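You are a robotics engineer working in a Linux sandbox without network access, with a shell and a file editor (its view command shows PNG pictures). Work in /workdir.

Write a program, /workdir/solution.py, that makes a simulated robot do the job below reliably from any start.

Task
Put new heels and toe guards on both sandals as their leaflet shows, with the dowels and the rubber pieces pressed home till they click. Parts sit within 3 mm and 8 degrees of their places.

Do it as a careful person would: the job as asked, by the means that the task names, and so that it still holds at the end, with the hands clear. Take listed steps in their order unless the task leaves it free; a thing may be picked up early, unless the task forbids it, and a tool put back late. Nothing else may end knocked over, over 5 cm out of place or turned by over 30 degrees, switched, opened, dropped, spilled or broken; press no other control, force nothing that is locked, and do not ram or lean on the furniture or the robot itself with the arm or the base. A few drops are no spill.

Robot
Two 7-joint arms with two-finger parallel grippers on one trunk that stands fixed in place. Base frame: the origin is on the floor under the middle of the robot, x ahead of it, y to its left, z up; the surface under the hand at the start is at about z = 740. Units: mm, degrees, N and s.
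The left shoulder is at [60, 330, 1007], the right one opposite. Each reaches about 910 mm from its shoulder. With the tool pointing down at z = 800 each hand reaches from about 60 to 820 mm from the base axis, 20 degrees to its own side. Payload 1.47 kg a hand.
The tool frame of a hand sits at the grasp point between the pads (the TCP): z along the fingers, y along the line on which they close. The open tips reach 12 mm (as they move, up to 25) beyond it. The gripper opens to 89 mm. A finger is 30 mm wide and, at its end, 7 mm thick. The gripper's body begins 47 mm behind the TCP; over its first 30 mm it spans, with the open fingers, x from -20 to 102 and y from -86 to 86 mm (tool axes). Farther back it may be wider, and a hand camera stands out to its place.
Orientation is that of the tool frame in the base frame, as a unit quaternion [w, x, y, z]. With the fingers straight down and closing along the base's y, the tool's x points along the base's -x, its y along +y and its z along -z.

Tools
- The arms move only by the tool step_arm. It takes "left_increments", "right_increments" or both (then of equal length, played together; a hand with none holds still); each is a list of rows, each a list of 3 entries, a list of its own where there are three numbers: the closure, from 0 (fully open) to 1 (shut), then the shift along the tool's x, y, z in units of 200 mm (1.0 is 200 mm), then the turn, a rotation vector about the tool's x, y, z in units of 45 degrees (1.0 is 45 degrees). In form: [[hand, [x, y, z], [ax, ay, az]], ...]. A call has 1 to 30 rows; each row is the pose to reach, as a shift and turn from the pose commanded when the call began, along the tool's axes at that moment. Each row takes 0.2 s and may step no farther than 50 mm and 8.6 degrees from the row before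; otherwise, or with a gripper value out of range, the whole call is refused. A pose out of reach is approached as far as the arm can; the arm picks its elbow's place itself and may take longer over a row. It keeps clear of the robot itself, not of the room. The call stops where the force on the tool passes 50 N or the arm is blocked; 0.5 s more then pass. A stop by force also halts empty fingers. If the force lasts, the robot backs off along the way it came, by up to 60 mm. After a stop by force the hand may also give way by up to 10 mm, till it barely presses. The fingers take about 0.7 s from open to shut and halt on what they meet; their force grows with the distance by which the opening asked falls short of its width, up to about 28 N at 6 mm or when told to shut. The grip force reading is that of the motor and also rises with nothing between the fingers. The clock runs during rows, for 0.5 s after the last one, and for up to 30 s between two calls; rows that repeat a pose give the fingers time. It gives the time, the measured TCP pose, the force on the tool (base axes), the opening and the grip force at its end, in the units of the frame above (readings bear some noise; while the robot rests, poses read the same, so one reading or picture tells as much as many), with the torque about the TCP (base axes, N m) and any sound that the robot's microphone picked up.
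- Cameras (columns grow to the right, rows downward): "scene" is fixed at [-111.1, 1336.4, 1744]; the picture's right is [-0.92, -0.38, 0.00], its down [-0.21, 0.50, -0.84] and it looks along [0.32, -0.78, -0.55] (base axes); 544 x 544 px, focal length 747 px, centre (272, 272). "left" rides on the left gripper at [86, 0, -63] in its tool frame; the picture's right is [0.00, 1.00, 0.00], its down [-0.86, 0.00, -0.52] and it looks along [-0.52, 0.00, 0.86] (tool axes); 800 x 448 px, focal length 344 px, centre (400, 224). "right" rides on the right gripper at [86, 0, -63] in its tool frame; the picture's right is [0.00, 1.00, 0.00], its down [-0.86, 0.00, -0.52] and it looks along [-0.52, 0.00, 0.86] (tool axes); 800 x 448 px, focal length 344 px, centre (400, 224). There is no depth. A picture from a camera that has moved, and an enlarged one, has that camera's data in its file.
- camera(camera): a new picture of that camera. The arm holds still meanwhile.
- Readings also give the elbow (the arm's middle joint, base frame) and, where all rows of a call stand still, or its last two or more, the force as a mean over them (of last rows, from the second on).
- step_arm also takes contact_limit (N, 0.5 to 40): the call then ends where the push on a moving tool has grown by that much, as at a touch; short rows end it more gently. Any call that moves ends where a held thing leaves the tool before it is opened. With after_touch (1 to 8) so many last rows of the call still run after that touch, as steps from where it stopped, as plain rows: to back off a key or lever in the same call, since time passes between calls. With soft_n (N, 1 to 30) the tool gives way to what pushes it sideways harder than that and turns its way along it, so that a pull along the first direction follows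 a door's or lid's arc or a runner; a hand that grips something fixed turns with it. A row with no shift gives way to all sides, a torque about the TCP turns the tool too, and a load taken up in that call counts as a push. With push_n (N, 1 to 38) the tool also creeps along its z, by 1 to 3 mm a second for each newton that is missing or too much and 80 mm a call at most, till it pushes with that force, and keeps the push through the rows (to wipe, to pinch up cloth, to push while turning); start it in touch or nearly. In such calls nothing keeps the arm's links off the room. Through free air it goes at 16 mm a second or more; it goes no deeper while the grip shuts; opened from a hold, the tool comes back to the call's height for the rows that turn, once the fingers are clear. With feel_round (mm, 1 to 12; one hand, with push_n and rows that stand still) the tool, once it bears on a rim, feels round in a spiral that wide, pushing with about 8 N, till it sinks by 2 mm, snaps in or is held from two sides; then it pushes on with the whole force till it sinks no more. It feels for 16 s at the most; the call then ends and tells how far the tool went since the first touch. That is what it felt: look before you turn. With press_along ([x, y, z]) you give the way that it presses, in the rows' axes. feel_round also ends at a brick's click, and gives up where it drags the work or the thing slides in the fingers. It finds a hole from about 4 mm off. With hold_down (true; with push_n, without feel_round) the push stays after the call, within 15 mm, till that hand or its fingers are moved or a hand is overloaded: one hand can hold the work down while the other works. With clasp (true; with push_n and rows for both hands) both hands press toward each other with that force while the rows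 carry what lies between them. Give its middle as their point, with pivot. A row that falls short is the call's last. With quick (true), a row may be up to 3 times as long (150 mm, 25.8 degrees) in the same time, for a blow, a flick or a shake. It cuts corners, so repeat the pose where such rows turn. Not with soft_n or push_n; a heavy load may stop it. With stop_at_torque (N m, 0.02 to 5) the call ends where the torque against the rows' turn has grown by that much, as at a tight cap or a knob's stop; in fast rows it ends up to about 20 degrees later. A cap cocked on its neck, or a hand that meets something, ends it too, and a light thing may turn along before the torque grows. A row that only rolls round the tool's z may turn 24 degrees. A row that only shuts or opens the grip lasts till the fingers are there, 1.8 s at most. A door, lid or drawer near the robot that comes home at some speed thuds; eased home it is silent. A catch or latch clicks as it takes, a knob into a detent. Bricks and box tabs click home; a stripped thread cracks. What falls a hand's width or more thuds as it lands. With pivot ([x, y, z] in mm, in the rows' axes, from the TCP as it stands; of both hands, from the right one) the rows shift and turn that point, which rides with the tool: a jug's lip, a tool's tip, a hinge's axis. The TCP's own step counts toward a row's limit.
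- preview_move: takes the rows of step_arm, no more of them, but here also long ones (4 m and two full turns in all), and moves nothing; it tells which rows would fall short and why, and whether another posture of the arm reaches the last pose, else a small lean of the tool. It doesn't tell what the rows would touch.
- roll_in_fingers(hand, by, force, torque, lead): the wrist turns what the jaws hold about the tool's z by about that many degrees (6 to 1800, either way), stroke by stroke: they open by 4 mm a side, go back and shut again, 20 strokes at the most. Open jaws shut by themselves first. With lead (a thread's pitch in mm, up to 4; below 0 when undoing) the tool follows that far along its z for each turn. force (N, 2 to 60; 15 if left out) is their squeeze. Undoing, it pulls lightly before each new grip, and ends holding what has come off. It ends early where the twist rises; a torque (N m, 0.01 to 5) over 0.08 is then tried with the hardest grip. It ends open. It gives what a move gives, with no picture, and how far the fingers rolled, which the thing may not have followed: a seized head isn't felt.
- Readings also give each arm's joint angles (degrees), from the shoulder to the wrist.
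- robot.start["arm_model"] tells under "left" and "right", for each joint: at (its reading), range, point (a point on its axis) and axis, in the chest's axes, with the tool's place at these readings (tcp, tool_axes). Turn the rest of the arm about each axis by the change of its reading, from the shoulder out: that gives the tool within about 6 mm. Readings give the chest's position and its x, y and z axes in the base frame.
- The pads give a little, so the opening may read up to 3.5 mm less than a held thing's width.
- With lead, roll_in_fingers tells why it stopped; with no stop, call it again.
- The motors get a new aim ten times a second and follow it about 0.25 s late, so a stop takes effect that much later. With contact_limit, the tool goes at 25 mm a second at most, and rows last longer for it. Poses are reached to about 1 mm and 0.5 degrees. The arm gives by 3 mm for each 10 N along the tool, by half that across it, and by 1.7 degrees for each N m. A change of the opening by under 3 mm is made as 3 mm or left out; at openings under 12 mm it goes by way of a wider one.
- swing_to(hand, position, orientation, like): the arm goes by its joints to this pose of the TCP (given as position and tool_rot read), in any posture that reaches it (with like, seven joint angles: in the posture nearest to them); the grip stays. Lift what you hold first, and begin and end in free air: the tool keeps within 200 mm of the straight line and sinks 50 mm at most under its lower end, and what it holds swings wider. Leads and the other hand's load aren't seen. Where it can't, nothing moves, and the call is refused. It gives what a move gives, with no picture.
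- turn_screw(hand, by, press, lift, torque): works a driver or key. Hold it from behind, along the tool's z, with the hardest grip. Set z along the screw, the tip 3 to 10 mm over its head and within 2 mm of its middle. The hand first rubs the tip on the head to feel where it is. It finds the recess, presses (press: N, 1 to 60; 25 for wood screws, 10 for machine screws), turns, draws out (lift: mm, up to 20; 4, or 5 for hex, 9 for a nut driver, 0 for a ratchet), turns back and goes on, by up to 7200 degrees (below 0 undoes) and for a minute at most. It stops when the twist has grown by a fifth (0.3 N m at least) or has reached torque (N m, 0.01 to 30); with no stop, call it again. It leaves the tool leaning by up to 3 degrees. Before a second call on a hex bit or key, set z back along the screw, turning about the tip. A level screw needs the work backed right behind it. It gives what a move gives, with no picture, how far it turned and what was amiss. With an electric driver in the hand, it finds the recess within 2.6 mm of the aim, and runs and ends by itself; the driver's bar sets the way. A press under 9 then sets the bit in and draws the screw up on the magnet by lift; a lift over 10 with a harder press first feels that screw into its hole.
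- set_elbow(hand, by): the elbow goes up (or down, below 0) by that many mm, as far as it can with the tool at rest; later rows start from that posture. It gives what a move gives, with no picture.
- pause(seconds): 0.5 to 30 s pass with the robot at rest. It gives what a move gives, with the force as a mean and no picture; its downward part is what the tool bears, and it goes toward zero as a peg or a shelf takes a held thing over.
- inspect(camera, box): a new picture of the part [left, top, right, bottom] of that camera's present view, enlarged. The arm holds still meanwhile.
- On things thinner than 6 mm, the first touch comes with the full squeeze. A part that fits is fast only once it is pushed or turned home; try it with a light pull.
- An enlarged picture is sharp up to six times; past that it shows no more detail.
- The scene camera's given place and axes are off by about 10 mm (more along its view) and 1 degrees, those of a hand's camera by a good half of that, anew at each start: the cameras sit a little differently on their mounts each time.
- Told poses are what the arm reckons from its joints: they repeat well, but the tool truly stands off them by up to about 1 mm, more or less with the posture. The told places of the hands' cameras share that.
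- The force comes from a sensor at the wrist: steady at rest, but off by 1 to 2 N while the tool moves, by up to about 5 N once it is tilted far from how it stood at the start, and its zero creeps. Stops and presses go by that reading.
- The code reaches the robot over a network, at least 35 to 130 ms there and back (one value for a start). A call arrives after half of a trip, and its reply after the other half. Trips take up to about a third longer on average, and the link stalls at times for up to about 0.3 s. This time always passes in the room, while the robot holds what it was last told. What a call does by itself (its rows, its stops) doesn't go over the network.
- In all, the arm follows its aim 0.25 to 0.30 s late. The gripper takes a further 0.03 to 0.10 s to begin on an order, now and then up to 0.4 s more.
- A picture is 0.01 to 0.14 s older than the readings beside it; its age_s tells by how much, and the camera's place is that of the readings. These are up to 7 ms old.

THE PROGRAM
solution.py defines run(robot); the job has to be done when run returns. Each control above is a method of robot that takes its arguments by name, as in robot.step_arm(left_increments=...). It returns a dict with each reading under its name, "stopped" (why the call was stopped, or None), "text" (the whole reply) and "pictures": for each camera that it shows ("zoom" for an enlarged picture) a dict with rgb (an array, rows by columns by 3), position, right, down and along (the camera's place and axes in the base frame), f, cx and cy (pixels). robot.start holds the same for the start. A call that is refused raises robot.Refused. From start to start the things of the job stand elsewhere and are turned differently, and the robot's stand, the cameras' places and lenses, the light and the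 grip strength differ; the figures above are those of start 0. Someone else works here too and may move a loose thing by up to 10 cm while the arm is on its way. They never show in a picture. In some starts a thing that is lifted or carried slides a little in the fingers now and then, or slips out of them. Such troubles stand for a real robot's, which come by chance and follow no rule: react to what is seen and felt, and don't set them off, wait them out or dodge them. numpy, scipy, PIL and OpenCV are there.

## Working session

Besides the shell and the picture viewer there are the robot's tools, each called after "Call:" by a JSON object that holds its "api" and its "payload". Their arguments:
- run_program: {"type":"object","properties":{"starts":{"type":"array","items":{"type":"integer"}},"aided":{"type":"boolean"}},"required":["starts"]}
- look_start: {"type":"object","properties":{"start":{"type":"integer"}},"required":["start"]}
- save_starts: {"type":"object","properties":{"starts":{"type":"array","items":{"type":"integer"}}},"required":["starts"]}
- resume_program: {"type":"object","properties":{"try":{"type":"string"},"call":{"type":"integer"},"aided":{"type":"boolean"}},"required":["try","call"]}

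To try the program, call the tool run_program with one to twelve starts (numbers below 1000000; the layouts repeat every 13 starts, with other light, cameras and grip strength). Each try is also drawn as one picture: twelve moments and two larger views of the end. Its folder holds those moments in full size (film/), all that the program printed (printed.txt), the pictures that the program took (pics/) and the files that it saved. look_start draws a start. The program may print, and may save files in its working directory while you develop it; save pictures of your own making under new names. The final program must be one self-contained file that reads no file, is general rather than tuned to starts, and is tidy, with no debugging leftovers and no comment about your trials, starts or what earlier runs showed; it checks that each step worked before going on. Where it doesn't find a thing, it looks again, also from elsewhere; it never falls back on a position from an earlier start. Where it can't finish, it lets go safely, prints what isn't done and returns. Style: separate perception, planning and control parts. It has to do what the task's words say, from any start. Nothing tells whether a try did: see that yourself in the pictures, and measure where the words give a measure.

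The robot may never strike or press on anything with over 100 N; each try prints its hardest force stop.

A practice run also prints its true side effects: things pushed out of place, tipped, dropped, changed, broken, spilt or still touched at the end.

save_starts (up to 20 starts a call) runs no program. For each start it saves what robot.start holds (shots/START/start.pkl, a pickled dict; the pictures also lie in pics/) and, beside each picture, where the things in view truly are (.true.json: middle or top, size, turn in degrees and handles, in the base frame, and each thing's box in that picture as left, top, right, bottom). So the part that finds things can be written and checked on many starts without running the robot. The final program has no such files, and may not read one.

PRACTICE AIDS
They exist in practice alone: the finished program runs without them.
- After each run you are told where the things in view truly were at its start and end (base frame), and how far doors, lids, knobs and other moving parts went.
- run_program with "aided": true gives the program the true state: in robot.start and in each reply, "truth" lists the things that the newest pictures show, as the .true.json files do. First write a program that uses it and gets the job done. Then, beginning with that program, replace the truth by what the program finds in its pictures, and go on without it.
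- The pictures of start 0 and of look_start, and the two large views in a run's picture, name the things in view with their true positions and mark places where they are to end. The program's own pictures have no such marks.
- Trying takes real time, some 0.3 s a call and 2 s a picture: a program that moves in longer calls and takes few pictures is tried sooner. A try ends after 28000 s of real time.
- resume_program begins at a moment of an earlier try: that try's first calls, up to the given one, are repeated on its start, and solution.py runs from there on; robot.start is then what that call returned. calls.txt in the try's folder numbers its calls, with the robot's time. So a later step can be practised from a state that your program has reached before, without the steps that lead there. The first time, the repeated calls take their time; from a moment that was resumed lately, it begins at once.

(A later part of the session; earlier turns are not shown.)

```bash
cd /workdir && ls && wc -l src/*.py solution.py && cat src/a_geometry.py
```

```text
__pycache__
both.sh
build.py
cal.pkl
calL.npy
calR.npy
camstat.py
devtail.py
ex
fallen.py
held.py
jt.py
lastpics.py
lint.py
mc.py
mc2.py
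mc3.py
mc4.py
mc5.py
mc6.py
mc7.py
mc8.py
nt.sh
off.py
old
pics
prof.py
prog.py
rows.pkl
runs
sheet.py
shots
slides.py
solution.py
src
start0
sub.py
surv.pkl
t.py
t10.py
t11.py
t12.py
t13.py
t14.py
t15.py
t16.py
t17.py
t2.py
t20.py
t21.py
t22.py
t23.py
t24.py
t25.py
t26.py
t27.py
t3.py
t30.py
t31.py
t32.py
t33.py
t34.py
t35.py
t36.py
t37.py
t4.py
t40.py
t41.py
t42.py
t43.py
t44.py
t45.py
t46.py
t47.py
t48.py
t49.py
t5.py
t50.py
t51.py
t52.py
t53.py
t54.py
t6.py
t7.py
t8.py
t9.py
tr.sh
trace.txt
truth.py
vw.py
   398 src/a_geometry.py
   574 src/b_perception.py
   632 src/c_planning.py
   294 src/d_control.py
   203 src/e_scout.py
   388 src/f_job.py
  2464 solution.py
  4953 total
"""Fits new heels and toe guards to the two sandals on the cobbler's stand.

The leaflet's order is kept: dowels, heel lifts, heel blocks, heel tips, toe guards.
Units are mm, degrees, N and s; a pose is a 4 x 4 matrix.
"""
from collections import namedtuple
from copy import copy
from functools import lru_cache, partial
from itertools import dropwhile, product

import cv2
import numpy as np
from scipy import fft, linalg, ndimage, sparse
from scipy.optimize import least_squares
from scipy.spatial import ConvexHull, KDTree
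from scipy.spatial.transform import Rotation


class Trouble(Exception):
    """A step did not work out; it may be tried again."""


class Slipped(Trouble):
    """The thing in the hand has left it."""

    def __init__(self, place):
        super().__init__("it left the fingers")
        self.place = place


class OutOfReach(Trouble):
    """The arm cannot follow."""


class NotToBeHad(Trouble):
    """A part is nowhere to be seen, or lies where no hand can take it."""


SETBACKS = (Trouble, ValueError)  # the latter comes of a fit or a plan that has too little to go by


# =============================================================================
# Geometry
# =============================================================================

DOWN = np.diag([-1.0, 1.0, -1.0, 1.0])


def shift(x=0.0, y=0.0, z=0.0):
    pose = np.eye(4)
    pose[:3, 3] = x, y, z
    return pose


def turn(x=0.0, y=0.0, z=0.0):
    """The pose that turns by a rotation vector."""
    pose = np.eye(4)
    pose[:3, :3] = Rotation.from_rotvec([x, y, z], degrees=True).as_matrix()
    return pose


def offset(six):
    return shift(*six[:3]) @ turn(*six[3:])


def inverse(pose):
    return np.linalg.inv(pose)


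def place_of(pose):
    return pose[:3, 3].copy()


def placed_at(pose, position):
    moved = pose.copy()
    moved[:3, 3] = position
    return moved


def rotation_vector(pose):
    return Rotation.from_matrix(pose[:3, :3]).as_rotvec(degrees=True)


def azimuth(direction):
    return np.degrees(np.arctan2(direction[1], direction[0]))


def yaw_of(pose):
    return azimuth(pose[:3, 0])


def angle_between(a, b):
    return np.degrees(np.arctan2(np.linalg.norm(np.cross(a, b)), np.dot(a, b)))


def swing(a, b):
    """The rotation vector that takes direction a to direction b by the shortest way."""
    axis = np.cross(a, b)
    return axis / max(np.linalg.norm(axis), 1e-9) * angle_between(a, b)


def tilt_of(pose):
    return angle_between(pose[:3, 2], (0, 0, 1))


def leaned(pose, pivot, direction):
    """The pose turned about the pivot so that its z points in the direction."""
    return shift(*pivot) @ turn(*swing(pose[:3, 2], direction)) @ shift(*-pivot) @ pose


def wrap(angle):
    return (angle + 180.0) % 360.0 - 180.0


def carry(pose, points):
    return np.asarray(points, float) @ pose[:3, :3].T + pose[:3, 3]


def gap(a, b):
    """The level distance between two poses."""
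    return float(np.linalg.norm(a[:2, 3] - b[:2, 3]))


def circle(radius, x=0.0, y=0.0, count=24):
    angles = np.arange(count) * 2 * np.pi / count
    return np.c_[x + radius * np.cos(angles), y + radius * np.sin(angles)]


def rectangle(x0, x1, y0, y1):
    return np.array([(x0, y0), (x1, y0), (x1, y1), (x0, y1)], float)


def at_height(outline, z):
    return np.c_[outline, np.full(len(outline), float(z))]


def grid(xs, ys, z):
    """Level points, as an array [y, x, 3]."""
    return np.dstack([*np.meshgrid(xs, ys), np.full((len(ys), len(xs)), z)])


def box(x0, x1, y0, y1, z0, z1):
    outline = rectangle(x0, x1, y0, y1)
    return np.vstack([at_height(outline, z0), at_height(outline, z1)])


def along_line(corners, spacing, closed=True):
    """Evenly spread points on a polygon, and its direction at each."""
    path = np.vstack([corners, corners[:1]]) if closed else np.asarray(corners, float)
    sides = np.diff(path, axis=0)
    lengths = np.linalg.norm(sides, axis=1)
    ends = np.cumsum(lengths)
    count = max(int(round(ends[-1] / spacing)), 2)
    way = (np.arange(count) + 0.5) * ends[-1] / count
    side = np.searchsorted(ends, way)
    directions = sides[side] / lengths[side, None]
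    return path[side + 1] - directions * (ends[side] - way)[:, None], directions


def prism(outline, bottom, top):
    return np.vstack([at_height(outline, bottom), np.c_[outline, np.broadcast_to(top, len(outline))]])


def thinned(points, cell):
    """One of the points for each cube of this size."""
    return points[np.unique(np.floor(points / cell), axis=0, return_index=True)[1]]


def skin(corners, spacing):
    """Points spread over the surface of a convex body."""
    points = []
    for a, b, c in corners[ConvexHull(corners).simplices]:
        n = int(max(np.linalg.norm(b - a), np.linalg.norm(c - a), np.linalg.norm(c - b)) / spacing) + 1
        points += [a + (i * (b - a) + j * (c - a)) / n for i in range(n + 1) for j in range(n + 1 - i)]
    return thinned(np.array(points), 0.6 * spacing)


class Solid:
    """A convex body that the hand has to keep clear of and that the camera cannot see through."""

    def __init__(self, corners):
        planes = np.unique(ConvexHull(corners).equations.round(5), axis=0)
        self.normals, self.offsets = planes[:, :3], planes[:, 3]
        self.low, self.high = corners.min(0), corners.max(0)

    def distance(self, points, horizon=20.0):
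        """How near the nearest of the points comes; below 0 if it is inside."""
        near = points
        for axis in (2, 1, 0):
            near = near[(near[:, axis] > self.low[axis] - horizon) & (near[:, axis] < self.high[axis] + horizon)]
        return float((near @ self.normals.T + self.offsets).max(1).min(initial=horizon))

    def top_at(self, points):
        """The height of its upper side over or under each point; minus infinity beside it."""
        slants = np.where(np.abs(self.normals[:, 2]) < 1e-6, 1e-6, self.normals[:, 2])
        heights = -(points[:, :2] @ self.normals[:, :2].T + self.offsets) / slants
        top, bottom = heights[:, slants > 0].min(1), heights[:, slants < 0].max(1)
        return np.where(top >= bottom, top, -np.inf)

    def hides(self, eye, points):
        rates = (points - eye) @ self.normals.T
        cuts = -(self.normals @ eye + self.offsets) / np.where(rates == 0, 1e-9, rates)
        return np.where(rates < 0, cuts, 0).max(-1) < np.where(rates >= 0, cuts, 0.99).min(-1).clip(max=0.99)


# =============================================================================
# The hand, in the tool's axes
# =============================================================================

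FULL_OPENING = 88.8
FINGER_HALF_WIDTH = 15.0
CAMERA_TILT = 31.1
# The camera as it should sit: the picture's right, its down, the line of sight, the place.
MOUNT = np.array([[0.0, -0.8562, -0.5167, 86.0],
                  [1.0, 0.0, 0.0, 0.0],
                  [0.0, -0.5167, 0.8562, -63.0],
                  [0.0, 0.0, 0.0, 1.0]])


def finger_reach(opening):
    """How far the finger tips stand beyond the TCP: they swing forward as they close."""
    return -30.0 + np.sqrt(55.0 ** 2 - (opening / 2 - 8.9) ** 2)


def finger_boxes(opening):
    """The fingers as boxes (x0, x1, y0, y1, z0, z1)."""
    inner, tip = opening / 2, finger_reach(opening)
    boxes = [(-15, 15, inner, inner + 7, tip - 42, tip), (-12, 12, inner + 5, inner + 14, tip - 55, tip - 8)]
    return boxes + [(x0, x1, -y1, -y0, z0, z1) for x0, x1, y0, y1, z0, z1 in boxes]


@lru_cache(maxsize=None)
def hand_points(opening):
    """Points on the surface of the whole hand."""
    inner, tip = opening / 2, finger_reach(opening)
    link = np.vstack([box(-10, 10, inner + 5, inner + 22, tip - 50, tip - 38),
                      box(-8, 8, 20, min(inner + 52, 87), -75, -56)])
    body = np.vstack([box(-22, 22, -53, 53, -60, -47), box(-37, 37, -53, 53, -150, -140)])
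    bodies = [link, link * (1, -1, 1), body, box(-58, -33, -16, 16, -125, -85), box(72, 113, -24, 24, -104, -64),
              box(30, 80, -10, 10, -135, -100), box(-52, 52, -52, 52, -300, -150)]
    return np.vstack([skin(box(*bounds), 4.0) for bounds in finger_boxes(opening)]
                     + [skin(corners, 9.0) for corners in bodies])


# =============================================================================
# The things of the job
#
# A part's origin lies in its underside, between its two holes; once it is in
# place its x points to the sandal's toe. The stand's origin lies between the
# two heel seats, with the same axes.
# =============================================================================

class Shape:
    """Convex solids, and lines drawn on their faces, as a camera sees them."""

    def __init__(self, solids=(), lines=(), spacing=2.0):
        self.solids = [np.asarray(solid, float) for solid in solids]
        self.spacing = spacing
        self.lines = [(*along_line(corners, spacing * closeness, closed), np.array(normal, float))
                      for corners, normal, closed, closeness in lines]
        self.corners = np.vstack(self.solids or [points for points, _, _ in self.lines])
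        self.middle = (self.corners.min(0) + self.corners.max(0)) / 2

    def edges(self, eye):
        """Points on the edges that show from the eye (in the shape's axes), and their directions."""
        seen = [(points, directions) for points, directions, normal in self.lines
                if np.dot(normal, eye - points[0]) > 0.15 * np.linalg.norm(eye - points[0])]
        for solid in self.solids:
            sight = turn(*swing([0, 0, 1], solid.mean(0) - eye))[:3, :3]
            rays = (solid - eye) @ sight
            rim = cv2.convexHull(np.float32(1000 * rays[:, :2] / rays[:, 2:]), returnPoints=False)
            seen.append(along_line(solid[rim[:, 0]], self.spacing))
        return np.vstack([p for p, _ in seen]), np.vstack([d for _, d in seen])


def face_line(outline, z, facing=1, closed=True, closeness=1.0):
    return at_height(outline, z), (0, 0, facing), closed, closeness


def hole_lines(radius, half_spacing, z, facing=1):
    return [face_line(circle(radius, 0, side * half_spacing), z, facing, closeness=0.75) for side in (-1, 1)]


def heel_outline(scale):
    angles = np.radians(np.linspace(90, 270, 15))
    back = np.c_[-1.7 + 27.3 * np.cos(angles), 26.1 * np.sin(angles)]
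    return scale * np.vstack([[(26.1, -25.0), (26.1, 25.0)], back])


def guard_outline():
    half = np.array([(-10.8, 26.2), (2.0, 24.5), (8.1, 22.2), (13.5, 18.4), (18.1, 13.0), (21.1, 6.7)])
    return np.vstack([half, [(22.2, 0.0)], half[::-1] * (1, -1)])


def slab(under, top, height, hole_radius, hole_y, through):
    lines = [face_line(under, 0, -1), face_line(top, height)] + hole_lines(hole_radius, hole_y, 0, -1)
    return Shape([np.vstack([at_height(under, 0), at_height(top, height)])],
                 lines + (hole_lines(hole_radius, hole_y, height) if through else []))


def rod(profile, y=0.0):
    return np.vstack([at_height(circle(radius, 0, y), z) for z, radius in profile])


@lru_cache(maxsize=None)
def dowel_shape(hidden=0.0):
    """A dowel of which the lowest part is hidden in a hole."""
    foot = [(hidden, 5.0)] if hidden else [(0.0, 3.3), (1.5, 5.0)]
    lines = [face_line(circle(3.3), DOWEL_LENGTH, closeness=0.5)]
    lines += [] if hidden else [face_line(circle(3.3), 0, -1, closeness=0.5)]
    return Shape([rod(foot + [(DOWEL_LENGTH - 2.5, 5.0), (DOWEL_LENGTH, 3.3)])], lines, spacing=1.2)


def sandal_solids(y):
    """A sandal on its last, filled out down to the table."""
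    sections = [(28, 27, 0), (55, 27, 13), (80, 33, 30), (105, 42, 37), (135, 45, 37), (160, 41, 37), (185, 30, 37),
                (200, 19, 37), (209, 5, 37)]
    solids = [prism(heel_outline(1.05) + (0, y), -SEAT_HEIGHT, 0)]
    for stretch in (sections[0:2], sections[1:4], sections[3:]):
        rim = np.array([(x, y + side * half, z) for x, half, z in stretch for side in (1, -1)])
        solids.append(prism(rim[:, :2], -SEAT_HEIGHT, rim[:, 2]))
    return solids


TABLE_Z = 740.0
SEAT_HEIGHT = 75.0
SANDAL_Y = (60.0, -60.0)
HOLE_Y = 11.0
PIN_Y, PIN_LENGTH = 12.0, 6.0
DOWEL_LENGTH = 56.0
RACK_FLOOR = 5.0
RACK_SLOTS = (-67.5, -22.5, 22.5, 67.5)
PLATE = box(-40, 131, -116, 116, -SEAT_HEIGHT, 10 - SEAT_HEIGHT)
POSTS = [rod([(10 - SEAT_HEIGHT, 21.0), (0.0, 12.0)], y) + (15.0, 0.0, 0.0) for y in SANDAL_Y]
SANDALS = [solid for y in SANDAL_Y for solid in sandal_solids(y)]

# tint: red over green, green over blue and brightness, as logarithms and against the table.
# grip: how high over the underside the finger tips hold it. site: its x and z on the stand.
# entry: how high over its site it meets its hole, dowels or pins.
Kind = namedtuple("Kind", "name number shape height tint grip site entry clicks")
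DOWEL = Kind("dowel", 4, dowel_shape(), DOWEL_LENGTH, (0.14, 0.27, -0.2), 37.0, (0.0, -12.0), 12.0, True)
LIFT = Kind("heel lift", 2, slab(heel_outline(1.02), heel_outline(1.0), 8.0, 5.5, HOLE_Y, True),
            8.0, (0.04, 0.12, 0.03), 1.5, (0.0, 0.0), 44.0, False)
BLOCK = Kind("heel block", 2, slab(heel_outline(1.0), heel_outline(0.9), 30.0, 5.5, HOLE_Y, True),
             30.0, (0.26, 0.13, -0.65), 11.0, (0.0, 8.0), 36.0, False)
TIP = Kind("heel tip", 2, slab(heel_outline(0.902), heel_outline(0.898), 10.0, 5.25, HOLE_Y, False),
           10.0, (0.0, -0.04, -1.25), 2.5, (0.0, 38.0), 6.0, True)
GUARD = Kind("toe guard", 2, slab(guard_outline(), guard_outline(), 10.0, 3.25, PIN_Y, False),
             10.0, (0.49, 0.93, -0.58), 2.5, (174.0, 37.5), PIN_LENGTH, True)
RACK = Kind("dowel block", 1, Shape([box(-85, 85, -22, 22, 0, 22)], [face_line(rectangle(-85, 85, -22, 22), 22)]),
            22.0, DOWEL.tint, None, None, None, False)
FLAT_KINDS = (LIFT, BLOCK, TIP, GUARD)
HEEL_KINDS = (LIFT, BLOCK, TIP)
RUBBER_KINDS = (TIP, GUARD)

HOLE = Shape(lines=[face_line(circle(5.25), 0)], spacing=0.8)
HOLE_PLACES = np.array([(0.0, y + side * HOLE_Y, 0.0) for y in SANDAL_Y for side in (1, -1)])
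HOLES = Shape(lines=[face_line(circle(5.25, 0, y), 0) for _, y, _ in HOLE_PLACES], spacing=1.5)
BLIND_HOLES = {TIP.name: Shape(lines=hole_lines(5.25, HOLE_Y, 0, -1)),
               GUARD.name: Shape(lines=hole_lines(3.25, PIN_Y, 0, -1))}
SEAT = Shape(lines=hole_lines(5.25, HOLE_Y, 0) + [face_line(heel_outline(1.015)[1:], 0, closed=False)])
PINS = Shape([rod([(0, 3.0), (PIN_LENGTH - 1, 3.0), (PIN_LENGTH, 2.0)], y) for y in (PIN_Y, -PIN_Y)],
             hole_lines(2.0, PIN_Y, PIN_LENGTH), spacing=0.8)
LEAFLET = Shape(lines=[(np.array([(141, 210, 265), (0, 210, 0), (0, -210, 0), (141, -210, 265)], float),
                        (-0.88, 0, 0.47), False, 1.0)], spacing=6.0)
LEAFLET_SOLID = np.array([(x, y, z) for x, z in ((-4, 0), (137, 268), (195, 0)) for y in (-214, 214)], float)


def slots_of(rack):
    return [rack @ shift(x, 0, RACK_FLOOR) for x in RACK_SLOTS]


def turned_over(kind, pose):
    return pose @ shift(z=kind.height) @ turn(x=180)


def same_poses(kind, pose):
    """The poses that are as good as this one: a dowel's two ends are alike."""
    return [pose, turned_over(kind, pose)] if kind is DOWEL else [pose]


class Part:
    """A thing of the job and where it is believed to be."""

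    def __init__(self, kind, pose):
        self.kind, self.pose = kind, pose

    @property
    def middle(self):
        return carry(self.pose, self.kind.shape.middle)

    @property
    def solid(self):
        return Solid(carry(self.pose, self.kind.shape.corners))

    @property
    def surface(self):
        return carry(self.pose, skin(self.kind.shape.corners, 4.0))
```

```bash
cd /workdir && cat src/b_perception.py
```

```text
# =============================================================================
# Perception
# =============================================================================

Fit = namedtuple("Fit", "pose support")
NO_FIT = Fit(np.eye(4), 0.0)


class View:
    """A picture of a hand's camera, tied to the pose of the tool."""

    def __init__(self, picture, tcp, opening, mount):
        self.rgb = np.float32(picture["rgb"])
        self.focal = float(picture["f"])
        self.centre = np.array([picture["cx"], picture["cy"]], float) - 0.5
        axes = np.array([picture["right"], picture["down"], picture["along"]], float).T
        self.tool = shift(*tcp)
        self.tool[:3, :3] = Rotation.from_matrix(axes @ MOUNT[:3, :3].T).as_matrix()
        self.opening = opening
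        self.camera = self.tool @ mount
        self.screens = []
        self.known_edges = None
        self._field = None

    @property
    def eye(self):
        return self.camera[:3, 3]

    def project(self, points):
        rays = (np.asarray(points, float) - self.eye) @ self.camera[:3, :3]
        return self.centre + self.focal * rays[..., :2] / np.maximum(rays[..., 2:], 1.0)

    def pixel_size(self, point):
        return float(np.dot(point - self.eye, self.camera[:3, 2])) / self.focal

    def seeming_gap(self, point, other):
        """How many mm apart the two points seem to lie, at the distance of the other."""
        return np.linalg.norm(self.project(point) - self.project(other)) * self.pixel_size(other)

    def shows(self, points, margin=3.0):
        """Which points lie in the picture and are hidden neither by the fingers nor by the screens."""
        pixels = self.project(points)
        shown = np.all((pixels > margin) & (pixels < np.array(self.rgb.shape[1::-1]) - 1 - margin), axis=-1)
        to_tool = inverse(self.tool)
        eye = carry(to_tool, self.eye)
        rays = carry(to_tool, points) - eye
        rays[np.abs(rays) < 1e-6] = 1e-6
        for bounds in finger_boxes(self.opening + 1.0):
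            cuts = (np.reshape(bounds, (3, 2)) - eye[:, None]) / rays[..., None]
            enter, leave = cuts.min(-1).max(-1), cuts.max(-1).min(-1)
            shown &= ~((enter < leave) & (enter < 0.99))
        for solid in self.screens:
            shown[shown] = ~solid.hides(self.eye, points[shown])
        return shown

    def behind(self, screens):
        """The same view, with the knowledge that these solids may stand in the way."""
        view = copy(self)
        view.screens = list(screens)
        return view

    def knowing(self, parts):
        """The same view, with the knowledge that the edges of these things are not those of another."""
        edges = [carry(part.pose, part.kind.shape.edges(carry(inverse(part.pose), self.eye))[0]) for part in parts]
        view = copy(self)
        view.known_edges = KDTree(self.project(np.vstack(edges))) if edges else None
        return view

    def unexplained(self, points):
        """Which of the points do not seem to lie on the edge of a known thing."""
        if self.known_edges is None:
            return np.ones(len(points), bool)
        return self.known_edges.query(self.project(points))[0] * self.pixel_size(points.mean(0)) > 1.7

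    def colours(self, points):
        return sample(self.rgb, self.project(points))

    @property
    def field(self):
        if self._field is None:
            self._field = cv2.GaussianBlur(edge_field(self.rgb), (0, 0), 1.5)
        return self._field


def sample(image, pixels):
    """The image at pixel places of any array shape."""
    pixels = np.float32(pixels)
    flat = pixels.reshape(-1, 2)
    rows = np.resize(flat, (len(flat) // 1024 + 1, 1024, 2))
    values = cv2.remap(image, rows, None, cv2.INTER_LINEAR, borderMode=cv2.BORDER_REPLICATE)
    return values.reshape(-1, *image.shape[2:])[:len(flat)].reshape(*pixels.shape[:-1], *image.shape[2:])


def edge_field(rgb):
    """Sharp edges as unit vectors of twice their angle, whatever their contrast; soft shadows drop out."""
    levels = cv2.GaussianBlur(np.log(rgb + 16.0), (0, 0), 0.9)
    slopes = [cv2.Sobel(levels, cv2.CV_32F, dx, 1 - dx, scale=0.125) for dx in (1, 0)]
    gx, gy = [slope - 0.8 * cv2.GaussianBlur(slope, (0, 0), 3.0) for slope in slopes]
    power = (gx * gx + gy * gy).sum(2)
    peak = cv2.dilate(power, np.ones((5, 5), np.uint8))
    field = np.dstack([(gx * gx - gy * gy).sum(2), (2 * gx * gy).sum(2)])
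    return field / (peak + 0.012 ** 2)[..., None]


def plane_field(view, plane):
    """The edge field of the picture as it falls on a grid of points in space."""
    pixels = view.project(plane)
    step = np.median(np.linalg.norm(np.diff(pixels, axis=0), axis=-1))
    smooth = cv2.GaussianBlur(view.rgb, (0, 0), 0.4 * step) if step > 1.3 else view.rgb
    return edge_field(sample(smooth, pixels)) * view.shows(plane)[..., None]


def scan_plane(view, shape, z, area, yaws, cell=1.0):
    """How well the shape's upper face, level at height z, matches at each place of the area and each yaw.

    The area is (x0, x1, y0, y1). Returns the scores [yaw, y, x] with the x and y of the grid.
    """
    points = np.vstack([p for p, _, normal in shape.lines if normal[2] > 0])[:, :2]
    directions = np.vstack([d for _, d, normal in shape.lines if normal[2] > 0])
    border = int(np.linalg.norm(points, axis=1).max() / cell) + 3
    xs = np.arange(area[0] - border * cell, area[1] + border * cell, cell)
    ys = np.arange(area[2] - border * cell, area[3] + border * cell, cell)
    field = cv2.GaussianBlur(plane_field(view, grid(xs, ys, z)), (0, 0), 1.0)
    size = [fft.next_fast_len(n) for n in field.shape[:2]]
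    spectrum = fft.fft2(np.complex64(field[..., 0] + 1j * field[..., 1]), size)
    scores = []
    for yaw in yaws:
        spin = np.exp(1j * np.radians(yaw))
        spots = (points[:, 0] + 1j * points[:, 1]) * spin / cell
        kernel = np.zeros(size, np.complex64)
        np.add.at(kernel, (np.rint(spots.imag).astype(int), np.rint(spots.real).astype(int)),
                  -((directions[:, 0] + 1j * directions[:, 1]) * spin) ** 2 / len(points))
        match = fft.ifft2(spectrum * np.conj(fft.fft2(kernel))).real
        scores.append(match[border:len(ys) - border, border:len(xs) - border])
    return np.array(scores), xs[border:-border], ys[border:-border]


def best_matches(scores, xs, ys, yaws, count, apart):
    """The highest peaks of a scan as (x, y, yaw, score)."""
    best = scores.max(0)
    window = 2 * int(apart / (xs[1] - xs[0])) + 1
    rows, columns = np.nonzero((best == ndimage.maximum_filter(best, window)) & (best > 0.05))
    order = np.argsort(-best[rows, columns])[:count]
    return [(xs[j], ys[i], yaws[scores[:, i, j].argmax()], best[i, j]) for i, j in zip(rows[order], columns[order])]


def match_poses(view, shape, poses):
    """How well the shape's edges match at each of many poses, all of which show it from much the same side."""
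    poses = np.array(poses)
    points, directions = shape.edges(carry(inverse(poses[len(poses) // 2]), view.eye))
    turns = poses[:, :3, :3].transpose(0, 2, 1)
    world = points @ turns + poses[:, None, :3, 3]
    pixels = view.project(world)
    dx, dy = np.moveaxis(view.project(world + 0.1 * directions @ turns) - pixels, -1, 0)
    field = sample(view.field, pixels)
    agreement = (field[..., 0] * (dy * dy - dx * dx) - field[..., 1] * 2 * dx * dy) / (dx * dx + dy * dy + 1e-12)
    return (agreement * view.shows(world)).mean(1)


def edge_offsets(view, pixels, normals, reach, spread):
    """For each pixel, how far along its normal the likeliest edge lies, and how sure that is."""
    steps = np.arange(-np.ceil(reach) - 2, np.ceil(reach) + 2.1, 0.5)
    tangents = normals[:, ::-1] * (1, -1)
    line = pixels[:, None] + steps[:, None] * normals[:, None]
    profile = sum(sample(view.rgb, line + side * tangents[:, None]) for side in (-1.5, -0.5, 0.5, 1.5)) / 4
    level = profile.mean(1, keepdims=True) + 1.0
    light = level * (profile / level) ** 2.2  # a blurred edge lies where the light, not the grey level, is steepest
    contrast, slope = [np.linalg.norm(ndimage.gaussian_filter1d(values, 1.6, axis=1, order=1), axis=2)
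                       for values in (profile, light)]
    strength = (2 * contrast / (ndimage.uniform_filter1d(profile.mean(2), 7, axis=1) + 25.0))[:, 1:-1]
    before, middle, after = slope[:, :-2], slope[:, 1:-1], slope[:, 2:]
    peaks = (middle >= before) & (middle > after)
    places = steps[1:-1] + 0.25 * np.clip((before - after) / np.minimum(before - 2 * middle + after, -1e-6), -1, 1)
    sureness = peaks * strength ** 2 / (strength ** 2 + 0.02 ** 2) * np.exp(-0.5 * (places / spread) ** 2)
    rows, choice = np.arange(len(pixels)), (sureness * strength ** 0.3).argmax(1)
    return places[rows, choice], sureness[rows, choice]


def visible_edges(view, shape, pose):
    """The shape's edge points that show in the view (own axes), their pixels and their normals there."""
    points, directions = shape.edges(carry(inverse(pose), view.eye))
    world = carry(pose, points)
    shown = view.shows(world)
    pixels = view.project(world[shown])
    tangents = view.project(carry(pose, points[shown] + 0.1 * directions[shown])) - pixels
    normals = tangents[:, ::-1] * (1, -1) / (np.linalg.norm(tangents, axis=1, keepdims=True) + 1e-9)
    return points[shown], pixels, normals, shown.mean()


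def fit_shape(views, shape, pose, freedom, reach=3.0, axes=None):
    """Moves the shape onto the edges of one view or of several.

    freedom tells how far it is likely to be off along and about each of the axes, which are its own if none
    are given. The support is the share of its edges that the pictures bear out.
    """
    def moved(by):
        return axes @ offset(by) @ within

    views = views if isinstance(views, list) else [views]
    axes = pose if axes is None else axes
    within = inverse(axes) @ pose
    freedom = np.asarray(freedom, float)
    free = np.nonzero(freedom)[0]
    change = np.zeros(6)
    for progress in (0.0, 0.2, 0.4, 0.6, 0.8, 1.0, 1.0, 1.0):
        normal, pull, supports = np.diag(freedom[free] ** -2.0), -change[free] / freedom[free] ** 2, []
        for view in views:
            size = view.pixel_size(carry(pose, shape.middle))
            points, pixels, normals, share = visible_edges(view, shape, moved(change))
            if size <= 0 or share < 0.3:
                continue
            finest = max(0.25 / size, 0.8)
            spread = finest ** progress * max(reach / size, finest) ** (1 - progress)
            places, sureness = edge_offsets(view, pixels, normals, 2 * spread, spread)
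            supports.append(sureness.mean() * min(1.0, share / 0.6))
            nudged = [view.project(carry(moved(change + 0.01 * np.eye(6)[k]), points)) for k in free]
            slopes = np.stack([((other - pixels) * normals).sum(1) / 0.01 for other in nudged], 1)
            weights = sureness / (1.5 * spread) ** 2
            normal += slopes.T @ (weights[:, None] * slopes)
            pull += slopes.T @ (weights * places)
        if not supports:
            return Fit(pose, 0.0)
        change[free] += np.linalg.solve(normal, pull)
    return Fit(moved(change), float(np.mean(supports)))


def edge_weight(views, kind, pose):
    """Of two fits with like support, the one that accounts for more edges is the better.

    A rubber piece that turns its underside to the camera has to show its holes.
    """
    facing = [view for view in views if angle_between(pose[:3, 2], place_of(pose) - view.eye) < 60.0]
    holes = [fit_shape(view, BLIND_HOLES[kind.name], pose, (0.7, 0.7, 0, 0, 0, 0), reach=1.0)
             for view in facing if kind in RUBBER_KINDS]
    blank = holes and all(fit.support < 0.7 for fit in holes)
    return (0.85 if blank else 1.0) * sum(len(visible_edges(view, kind.shape, pose)[0]) for view in views) ** 0.4


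def find_stand(view, table_z):
    """The stand's pose from the two heel seats, which lie side by side; None if they do not show."""
    z = table_z + SEAT_HEIGHT
    yaws = np.arange(-40, 41, 4.0)
    scores, xs, ys = scan_plane(view, SEAT, z, (150, 750, -400, 400), yaws, cell=1.25)
    for k, yaw in enumerate(yaws):
        loose = ndimage.maximum_filter(scores[k], 5)
        across = np.array([np.cos(np.radians(yaw)), -np.sin(np.radians(yaw))]) * SANDAL_Y[0] / 1.25
        scores[k] = np.minimum(*[ndimage.shift(loose, side * across, order=1) for side in (1, -1)])
    for x, y, yaw, _ in best_matches(scores, xs, ys, yaws, 3, 20.0):
        fit = fit_shape(view, HOLES, shift(x, y, z) @ turn(z=yaw), (4, 4, 6, 0, 0, 3), reach=3.0)
        if fit.support > 0.5:
            return fit.pose
    return None


def find_holes(view, stand, leeway):
    """The pixels of those heel holes that show clearly, by their numbers."""
    yaws = [yaw_of(stand)]
    sight = place_of(stand) - view.eye
    matches = []
    for scale in np.arange(0.86, 1.15, 0.02):
        x, y, z = view.eye + scale * sight
        scan = scan_plane(view, HOLES, z, (x - leeway, x + leeway, y - leeway, y + leeway), yaws)
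        matches += [(score, x, y, z) for x, y, _, score in best_matches(*scan, yaws, 1, leeway)]
    if not matches:
        return {}
    row = fit_shape(view, HOLES, placed_at(stand, max(matches)[1:]), (3, 3, 6, 2, 0, 2), reach=2.5).pose
    found = {}
    for number, place in enumerate(HOLE_PLACES):
        hole = fit_shape(view, HOLE, row @ shift(*place), (1, 1, 0, 0, 0, 0), reach=0.8)
        if hole.support > 0.6 and view.shows(carry(hole.pose, HOLE.corners)).all():
            found[number] = view.project(place_of(hole.pose))
    return found if len(found) >= 3 else {}


def calibrate(sightings, stand):
    """The camera's true mount and the stand's pose that best explain the holes seen from many sides.

    Returns them with the remaining misfit in mm.
    """
    def unpack(values):
        return MOUNT @ offset(values[:6]), stand @ shift(*values[6:9]) @ turn(z=values[9])

    def misfits(values):
        mount, pose = unpack(values)
        errors = []
        for view, holes in sightings:
            view.camera = view.tool @ mount
            for number, pixel in holes.items():
                point = carry(pose, HOLE_PLACES[number])
                errors.extend((view.project(point) - pixel) * view.pixel_size(point))
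        return np.r_[errors, 0.25 * values / (8, 8, 12, 0.8, 0.8, 0.8, 15, 15, 15, 5)]

    result = least_squares(misfits, np.zeros(10), loss="soft_l1", f_scale=0.3)
    return (*unpack(result.x), float(np.sqrt(np.mean(misfits(result.x)[:-10] ** 2))))


def find_leaflet(views, stand):
    """The middle of the foot of the leaflet, which leans behind the stand."""
    poses = [stand @ shift(x, y, -SEAT_HEIGHT) @ turn(z=yaw)
             for x in range(210, 312, 4) for y in range(-120, 121, 4) for yaw in (-4, -2, 0, 2, 4)]
    return poses[int(np.argmax(sum(match_poses(view, LEAFLET, poses) for view in views)))]


def is_blue(colours):
    return colours[..., 2] > 1.15 * colours[..., 0] + 10


def find_tape(view, stand):
    """The y, on the stand's axes, of the blue tape beyond which someone else works; None if there is none."""
    ys = np.arange(150.0, 400.0, 2.0)
    points = carry(stand, grid(np.arange(-150.0, 200.0, 10.0), ys, -SEAT_HEIGHT))
    blue = (is_blue(view.colours(points)) & view.shows(points)).mean(1) > 0.5
    return float(np.median(ys[blue])) if blue.any() else None


def tint_of(view, kind, pose):
    """The colour of a part against what lies round it."""
    corners = kind.shape.corners
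    rim, directions = along_line(corners[corners[:, 2] == kind.height], 3.0)
    spokes, outward = rim - rim.mean(0), np.cross(directions, (0, 0, 1))
    outward *= np.sign((outward * spokes).sum(1, keepdims=True))
    inside = carry(pose, rim.mean(0) + 0.8 * spokes)
    around = at_height(carry(pose, rim + 18.0 * outward)[:, :2], carry(pose, corners)[:, 2].min())
    inside, around = view.colours(inside[view.shows(inside)]), view.colours(around[view.shows(around)])
    around = around[~is_blue(around)]
    if min(len(inside), len(around)) < 5:
        return np.full(3, np.inf)
    red, green, blue = np.log((np.median(inside, 0) + 8) / (np.median(around, 0) + 8))
    return np.array([red - green, green - blue, (red + green + blue) / 3])


def has_colour(view, kind, pose):
    tint = tint_of(view, kind, pose)
    odds = {other.name: np.linalg.norm((tint - other.tint) / (0.1, 0.12, 0.45)) for other in FLAT_KINDS + (kind,)}
    return odds[kind.name] < 3.5 and odds[kind.name] == min(odds.values())


def best_fit(view, shape, poses, freedom, reach):
    return max((fit_shape(view, shape, pose, freedom, reach) for pose in poses), key=lambda fit: fit.support)


def refit_loose(view, kind, pose):
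    """The fit of a part that lies on the table near the pose; shadows along its rim may mislead a single try."""
    starts = [shift(x, y) @ pose for x, y in ((0, 0), (2, 0), (-2, 0), (0, 2), (0, -2))]
    return best_fit(view, kind.shape, starts, (3, 3, 0, 0, 0, 5), reach=2.0)


def fit_either_way(view, kind, pose):
    """The fit of a part on the table near the pose; it lies upside down if that explains the edges better."""
    upright = refit_loose(view, kind, pose)
    flipped = refit_loose(view, kind, turned_over(kind, upright.pose))
    weights = [fit.support * edge_weight([view], kind, fit.pose) for fit in (upright, flipped)]
    return flipped if weights[1] > 1.03 * weights[0] else upright


def find_loose(view, kind, table_z, area, screens):
    """Fits of the parts of this kind that lie right side up in the area, the best first."""
    yaws = np.arange(0.0, 180.0, 2.5) if kind is RACK else np.arange(0.0, 360.0, 7.5)
    scan = scan_plane(view, kind.shape, table_z + kind.height, area, yaws, cell=1.25)
    view = view.behind(screens)
    fits = []
    for x, y, yaw, _ in best_matches(*scan, yaws, 8, 12.0):
        fit = fit_shape(view, kind.shape, shift(x, y, table_z) @ turn(z=yaw), (3, 3, 0, 0, 0, 5), reach=2.5)
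        if fit.support > 0.45 and has_colour(view, kind, fit.pose):
            fits.append(refit_loose(view, kind, fit.pose))
    fits = sorted((fit for fit in fits if fit.support > 0.7), key=lambda fit: -fit.support)
    return [fit for k, fit in enumerate(fits) if all(gap(fit.pose, other.pose) > 25 for other in fits[:k])]


def fit_standing_dowel(view, pose, hidden, leeway):
    """The fit of a dowel whose foot is hidden in a hole at the pose and whose top may lean by so many mm."""
    shape, lean = dowel_shape(hidden), np.degrees(leeway / DOWEL_LENGTH)
    poses = [pose @ turn(x, y) for x, y in product(np.linspace(-lean, lean, 9), repeat=2)]
    start = poses[int(match_poses(view, shape, poses).argmax())]
    return fit_shape(view, shape, start, (0.5, 0.5, 0.5, 2, 2, 0), reach=1.0)


def find_dowels(view, rack):
    """For each slot of the rack, the fit of a dowel that stands in it."""
    return [fit_standing_dowel(view, slot, RACK.height - RACK_FLOOR, 3.0) for slot in slots_of(rack)]


def fit_held(view, kind, held):
    """The pose, in the tool's axes, of the part in the fingers; it may have slid, or even turned, between the pads."""
    def best_slide(angle, spread):
        turned = pads @ turn(y=angle) @ inverse(pads) @ held
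        slides = np.array(list(product(np.arange(-spread, spread + 0.1, 1.5), np.arange(-9.0, 10.6, 1.5))))
        poses = [hand @ shift(x, 0, z) @ turned for x, z in slides]
        return poses[int(np.argmax(match_poses(view, kind.shape, poses) - np.abs(slides) @ (0.003, 0.006)))]

    width = np.ptp(carry(held, kind.shape.corners)[:, 1])
    squash = min(view.opening / width, 1.0) if kind in RUBBER_KINDS else 1.0
    hand = view.tool @ np.diag([1.0, squash, 1.0, 1.0])
    if kind is DOWEL:  # the pads hide its sides
        view = copy(view)
        view.opening -= 2.5
    pads = shift(z=finger_reach(view.opening) - 5.0)
    spin = 0 if kind is DOWEL else 3
    options = [(0.0, fit_shape(view, kind.shape, hand @ held, (1.5, 1.5, 0.5, 1, 1, spin), reach=2.5)),
               (0.06, fit_shape(view, kind.shape, best_slide(0.0, 21.0), (1.5, 1.5, 1.5, 1, 1, spin), reach=1.5))]
    if max(fit.support for _, fit in options) < 0.8:
        options += [(0.08 + 0.005 * abs(angle),
                     fit_shape(view, kind.shape, best_slide(angle, 12.0), (2, 2, 2, 3, 3, spin), reach=1.5))
                    for angle in range(-28, 29, 4) if angle]
    note("INHAND", [round(fit.support, 2) for _, fit in options])
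    fit = max(options, key=lambda option: option[1].support - option[0])[1]
    return Fit(inverse(hand) @ fit.pose, fit.support)


def fit_hole(view, site):
    """The pose of a dowel in the heel hole that lies near the site."""
    mouth = shift(z=-DOWEL.site[1])
    fit = fit_shape(view, HOLE, site @ mouth, (2, 2, 0, 0, 0, 0), reach=2.0)
    return Fit(fit.pose @ inverse(mouth), fit.support)


def fit_pins(view, site):
    poses = [site @ shift(x, y) for x, y in product(np.arange(-5.0, 5.1), repeat=2)]
    start = poses[int(match_poses(view, PINS, poses).argmax())]
    return fit_shape(view, PINS, start, (2, 2, 0, 0, 0, 1.5), reach=1.0)


def fit_on_site(view, kind, site):
    """The fit of a part that should sit at the site, but may stand proud of it."""
    if kind is DOWEL:
        return fit_standing_dowel(view, site, kind.entry, 5.0)
    poses = [site @ shift(x, y, z) @ turn(z=yaw) for z in np.arange(0.0, kind.entry + 0.1, 2.0)
             for x, y, yaw in product((-1.5, 0, 1.5), (-1.5, 0, 1.5), (-4, 0, 4))]
    starts = [site, poses[int(match_poses(view, kind.shape, poses).argmax())]]
    return best_fit(view, kind.shape, starts, (2, 2, 1.5, 2, 2, 4), reach=2.0)


def top_of(dowel):
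    return carry(dowel, (0, 0, DOWEL_LENGTH))


# ----- a part that has fallen may lie any way up

CELL, TILE, SPAN = 2.5, 8, 17  # mm to a cell; cells from its middle to the rim of a tile and of an outline


@lru_cache(maxsize=None)
def outline_bank(shape):
    """The shape's edges as they show from all sides: how it is turned in the camera's axes, and the patterns."""
    if shape is DOWEL.shape:
        sides = [turn(x=angle) for angle in (10, 20, 30, 42, 55, 70, 90)]
    else:
        rings = [(angle, int(round(18 * np.sin(np.radians(angle)))) or 1) for angle in range(0, 181, 18)]
        sides = [turn(x=angle) @ turn(z=k * 360 / count) for angle, count in rings for k in range(count)]
    turns, rows, columns, values = [], [], [], []
    for side in sides:
        pose = shift(z=250.0) @ side @ shift(*-shape.middle)
        points, directions = [part[::2] for part in shape.edges(place_of(inverse(pose)))]
        rays = carry(pose, [points, points + 0.1 * directions])
        here, there = 250.0 * (rays[..., 0] + 1j * rays[..., 1]) / rays[..., 2]
        for angle in np.arange(0.0, 360.0, 12.0):
            spin = np.exp(1j * np.radians(angle))
            spots = here * spin / CELL + SPAN * (1 + 1j)
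            pattern = -np.exp(2j * np.angle((there - here) * spin)) / (len(points) + 12)
            cells = np.int32(np.rint(spots.imag) * (2 * SPAN + 1) + np.rint(spots.real))
            columns += [cells, cells + (2 * SPAN + 1) ** 2]
            values += [pattern.real, pattern.imag]
            rows.append(np.full(2 * len(cells), len(turns)))
            turns.append(turn(z=angle) @ side)
    entries = np.float32(np.concatenate(values)), (np.concatenate(rows), np.concatenate(columns))
    return np.array(turns), sparse.csr_matrix(entries, (len(turns), 2 * (2 * SPAN + 1) ** 2))


def likeness(view, kind, table_points):
    """A picture of how far each pixel may belong to a part of this kind, in light or shade."""
    shown = table_points[view.shows(table_points)]
    table = np.median(view.colours(shown) if len(shown) > 20 else view.rgb.reshape(-1, 3), 0)
    red, green, blue = np.moveaxis(np.log((cv2.GaussianBlur(view.rgb, (0, 0), 1.0) + 8) / (table + 8)), -1, 0)
    light = (red + green + blue) / 3 - kind.tint[2]
    warmth = np.clip(-0.1 * light, 0.0, 0.1)
    odds = (((red - green - kind.tint[0] - warmth) / 0.14) ** 2 + ((green - blue - kind.tint[1] - warmth) / 0.17) ** 2
            + (light / np.where(light > 0, 0.6, 1.5)) ** 2)
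    return np.float32(1.0 / (1.0 + (odds / 1.8) ** 3))


def repose(kind, ups):
    """How likely a part comes to rest with these of its directions up: the lower its middle, the likelier."""
    corners = kind.shape.corners - kind.shape.middle
    return 1.0 - 0.007 * (-(ups @ corners.T).min(-1) - corners.max(0).min())


def scan_tile(view, kind, colour, middle, count):
    """The best matches, as (score, pose), of a part that lies in any way near the middle of a tile."""
    frame = shift(*middle) @ turn(*swing(view.camera[:3, 2], middle - view.eye)) @ placed_at(view.camera, (0, 0, 0))
    ticks = np.arange(-2 * (TILE + SPAN), 2 * (TILE + SPAN) + 1) * CELL / 2
    plane = carry(frame, grid(ticks, ticks, 0.0))
    view = view.behind([])
    like = sample(colour, view.project(plane)) * view.shows(plane)
    core = cv2.GaussianBlur(like, (0, 0), 2.0 if kind is DOWEL else 4.0)[2 * SPAN:-2 * SPAN:2, 2 * SPAN:-2 * SPAN:2]
    rows, columns = np.nonzero(core > 0.45)
    if not len(rows):
        return []
    field = plane_field(view, plane) * cv2.dilate(like, np.ones((5, 5), np.uint8))[..., None]
    field = np.float32(cv2.GaussianBlur(field, (0, 0), 1.3)[::2, ::2])
    patches = np.lib.stride_tricks.sliding_window_view(field, (2 * SPAN + 1,) * 2, (0, 1))[rows, columns]
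    turns, patterns = outline_bank(kind.shape)
    scores = patterns @ np.ascontiguousarray(patches.reshape(len(rows), -1).T)
    spots, best = scores.argmax(1), scores.max(1) * repose(kind, (frame @ turns)[:, 2, :3])
    matches = []
    for _ in range(count):
        k = best.argmax()
        x, y = CELL * (columns[spots[k]] - TILE), CELL * (rows[spots[k]] - TILE)
        matches.append((best[k], frame @ shift(x, y) @ turns[k] @ shift(*-kind.shape.middle)))
        best[np.einsum("nij,ij->n", turns, turns[k]) > 2 + 2 * np.cos(np.radians(25.0))] = -1.0
    return matches


def credit(view, kind, colour, pose):
    """How well the picture bears a part out: by its edges, also those that run the rarest way, and by its colour."""
    points, pixels, normals, share = visible_edges(view, kind.shape, pose)
    if share < 0.3:
        return 0.0
    own = view.unexplained(carry(pose, points))
    points, pixels, normals, share = points[own], pixels[own], normals[own], share * own.mean()
    if share < 0.2:
        return 0.0
    sureness = edge_offsets(view, pixels, normals, 2.0, 1.0)[1]
    weakest = linalg.eigvalsh(normals.T @ (sureness[:, None] * normals), normals.T @ normals + 0.5 * np.eye(2))[0]
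    inside = carry(pose, np.vstack([kind.shape.middle + part * (points - kind.shape.middle) for part in (0.7, 0.85)]))
    hue = sample(colour, view.project(inside)).mean()
    return float(np.sqrt(max(sureness.mean() * weakest * hue, 0.0))) * min(1.0, share / 0.7)


def fit_freely(views, kind, pose, leeway, tilt=10.0):
    """The fit of a part that may be off in every way."""
    axes = shift(*carry(pose, kind.shape.middle))
    return fit_shape(views, kind.shape, pose, (leeway, leeway, leeway, tilt, tilt, 10), min(leeway, 3.0), axes)


def fit_level(views, kind, pose):
    """The fit of a part that rests on a level top, on one of its faces or on its side."""
    axis, middle = pose[:3, 2], carry(pose, kind.shape.middle)
    on_side = abs(axis[2]) < 0.7
    level = leaned(pose, middle, axis * ((1, 1, 0) if on_side else (0, 0, 1)))
    axes = shift(*middle) @ turn(z=azimuth(axis))
    return fit_shape(views, kind.shape, level, (3, 3, 3, 10 if on_side else 0, 0, 10), 2.5, axes)


def spot_fallen(view, kind, tiles, table_points):
    """Fits of what may be a part of this kind on the tiles, however it lies; the best first."""
    colour = likeness(view, kind, table_points)
    tiles = tiles[view.shows(tiles + (0, 0, 12.0), -20.0)]
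    matches = [match for tile in tiles for match in scan_tile(view, kind, colour, tile, 2)]
    matches.sort(key=lambda match: -match[0])
    poses = [fit_freely(view, kind, pose, 5.0).pose for _, pose in matches[:60]]
    return sorted((Fit(pose, credit(view, kind, colour, pose) * repose(kind, pose[2, :3])) for pose in poses),
                  key=lambda fit: -fit.support)


def fit_fallen(views, kind, middle, table_points):
    """The fit of a part that lies in any way near the middle, from close views from two sides."""
    def judged(pose, favour=1.0):
        support = np.mean([credit(view, kind, colour, pose) for view, colour in zip(views, colours)])
        return favour * support * edge_weight(views, kind, pose), Fit(pose, support)

    colours = [likeness(view, kind, table_points) for view in views]
    found = [(0.0, Fit(shift(*middle), 0.0))]
    for view, colour in zip(views, colours):
        ray = (middle - view.eye) / np.linalg.norm(middle - view.eye)
        for _, pose in scan_tile(view, kind, colour, middle, 10):
            pose = fit_freely(view, kind, pose, 3.0).pose
            poses = [shift(*depth * ray) @ pose for depth in np.arange(-30.0, 30.1, 2.0)]
            scores = sum(match_poses(other, kind.shape, poses) for other in views if other is not view)
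            found.append(judged(fit_freely(views, kind, poses[int(np.argmax(scores))], 4.0).pose))
    for _, fit in sorted(found, key=lambda item: -item[0])[:5]:
        for pose in (fit.pose, turned_over(kind, fit.pose)):
            found += [judged(fit_freely(views, kind, pose, 2.0).pose), judged(fit_level(views, kind, pose).pose, 1.06)]
    return max(found, key=lambda item: item[0])[1]
```

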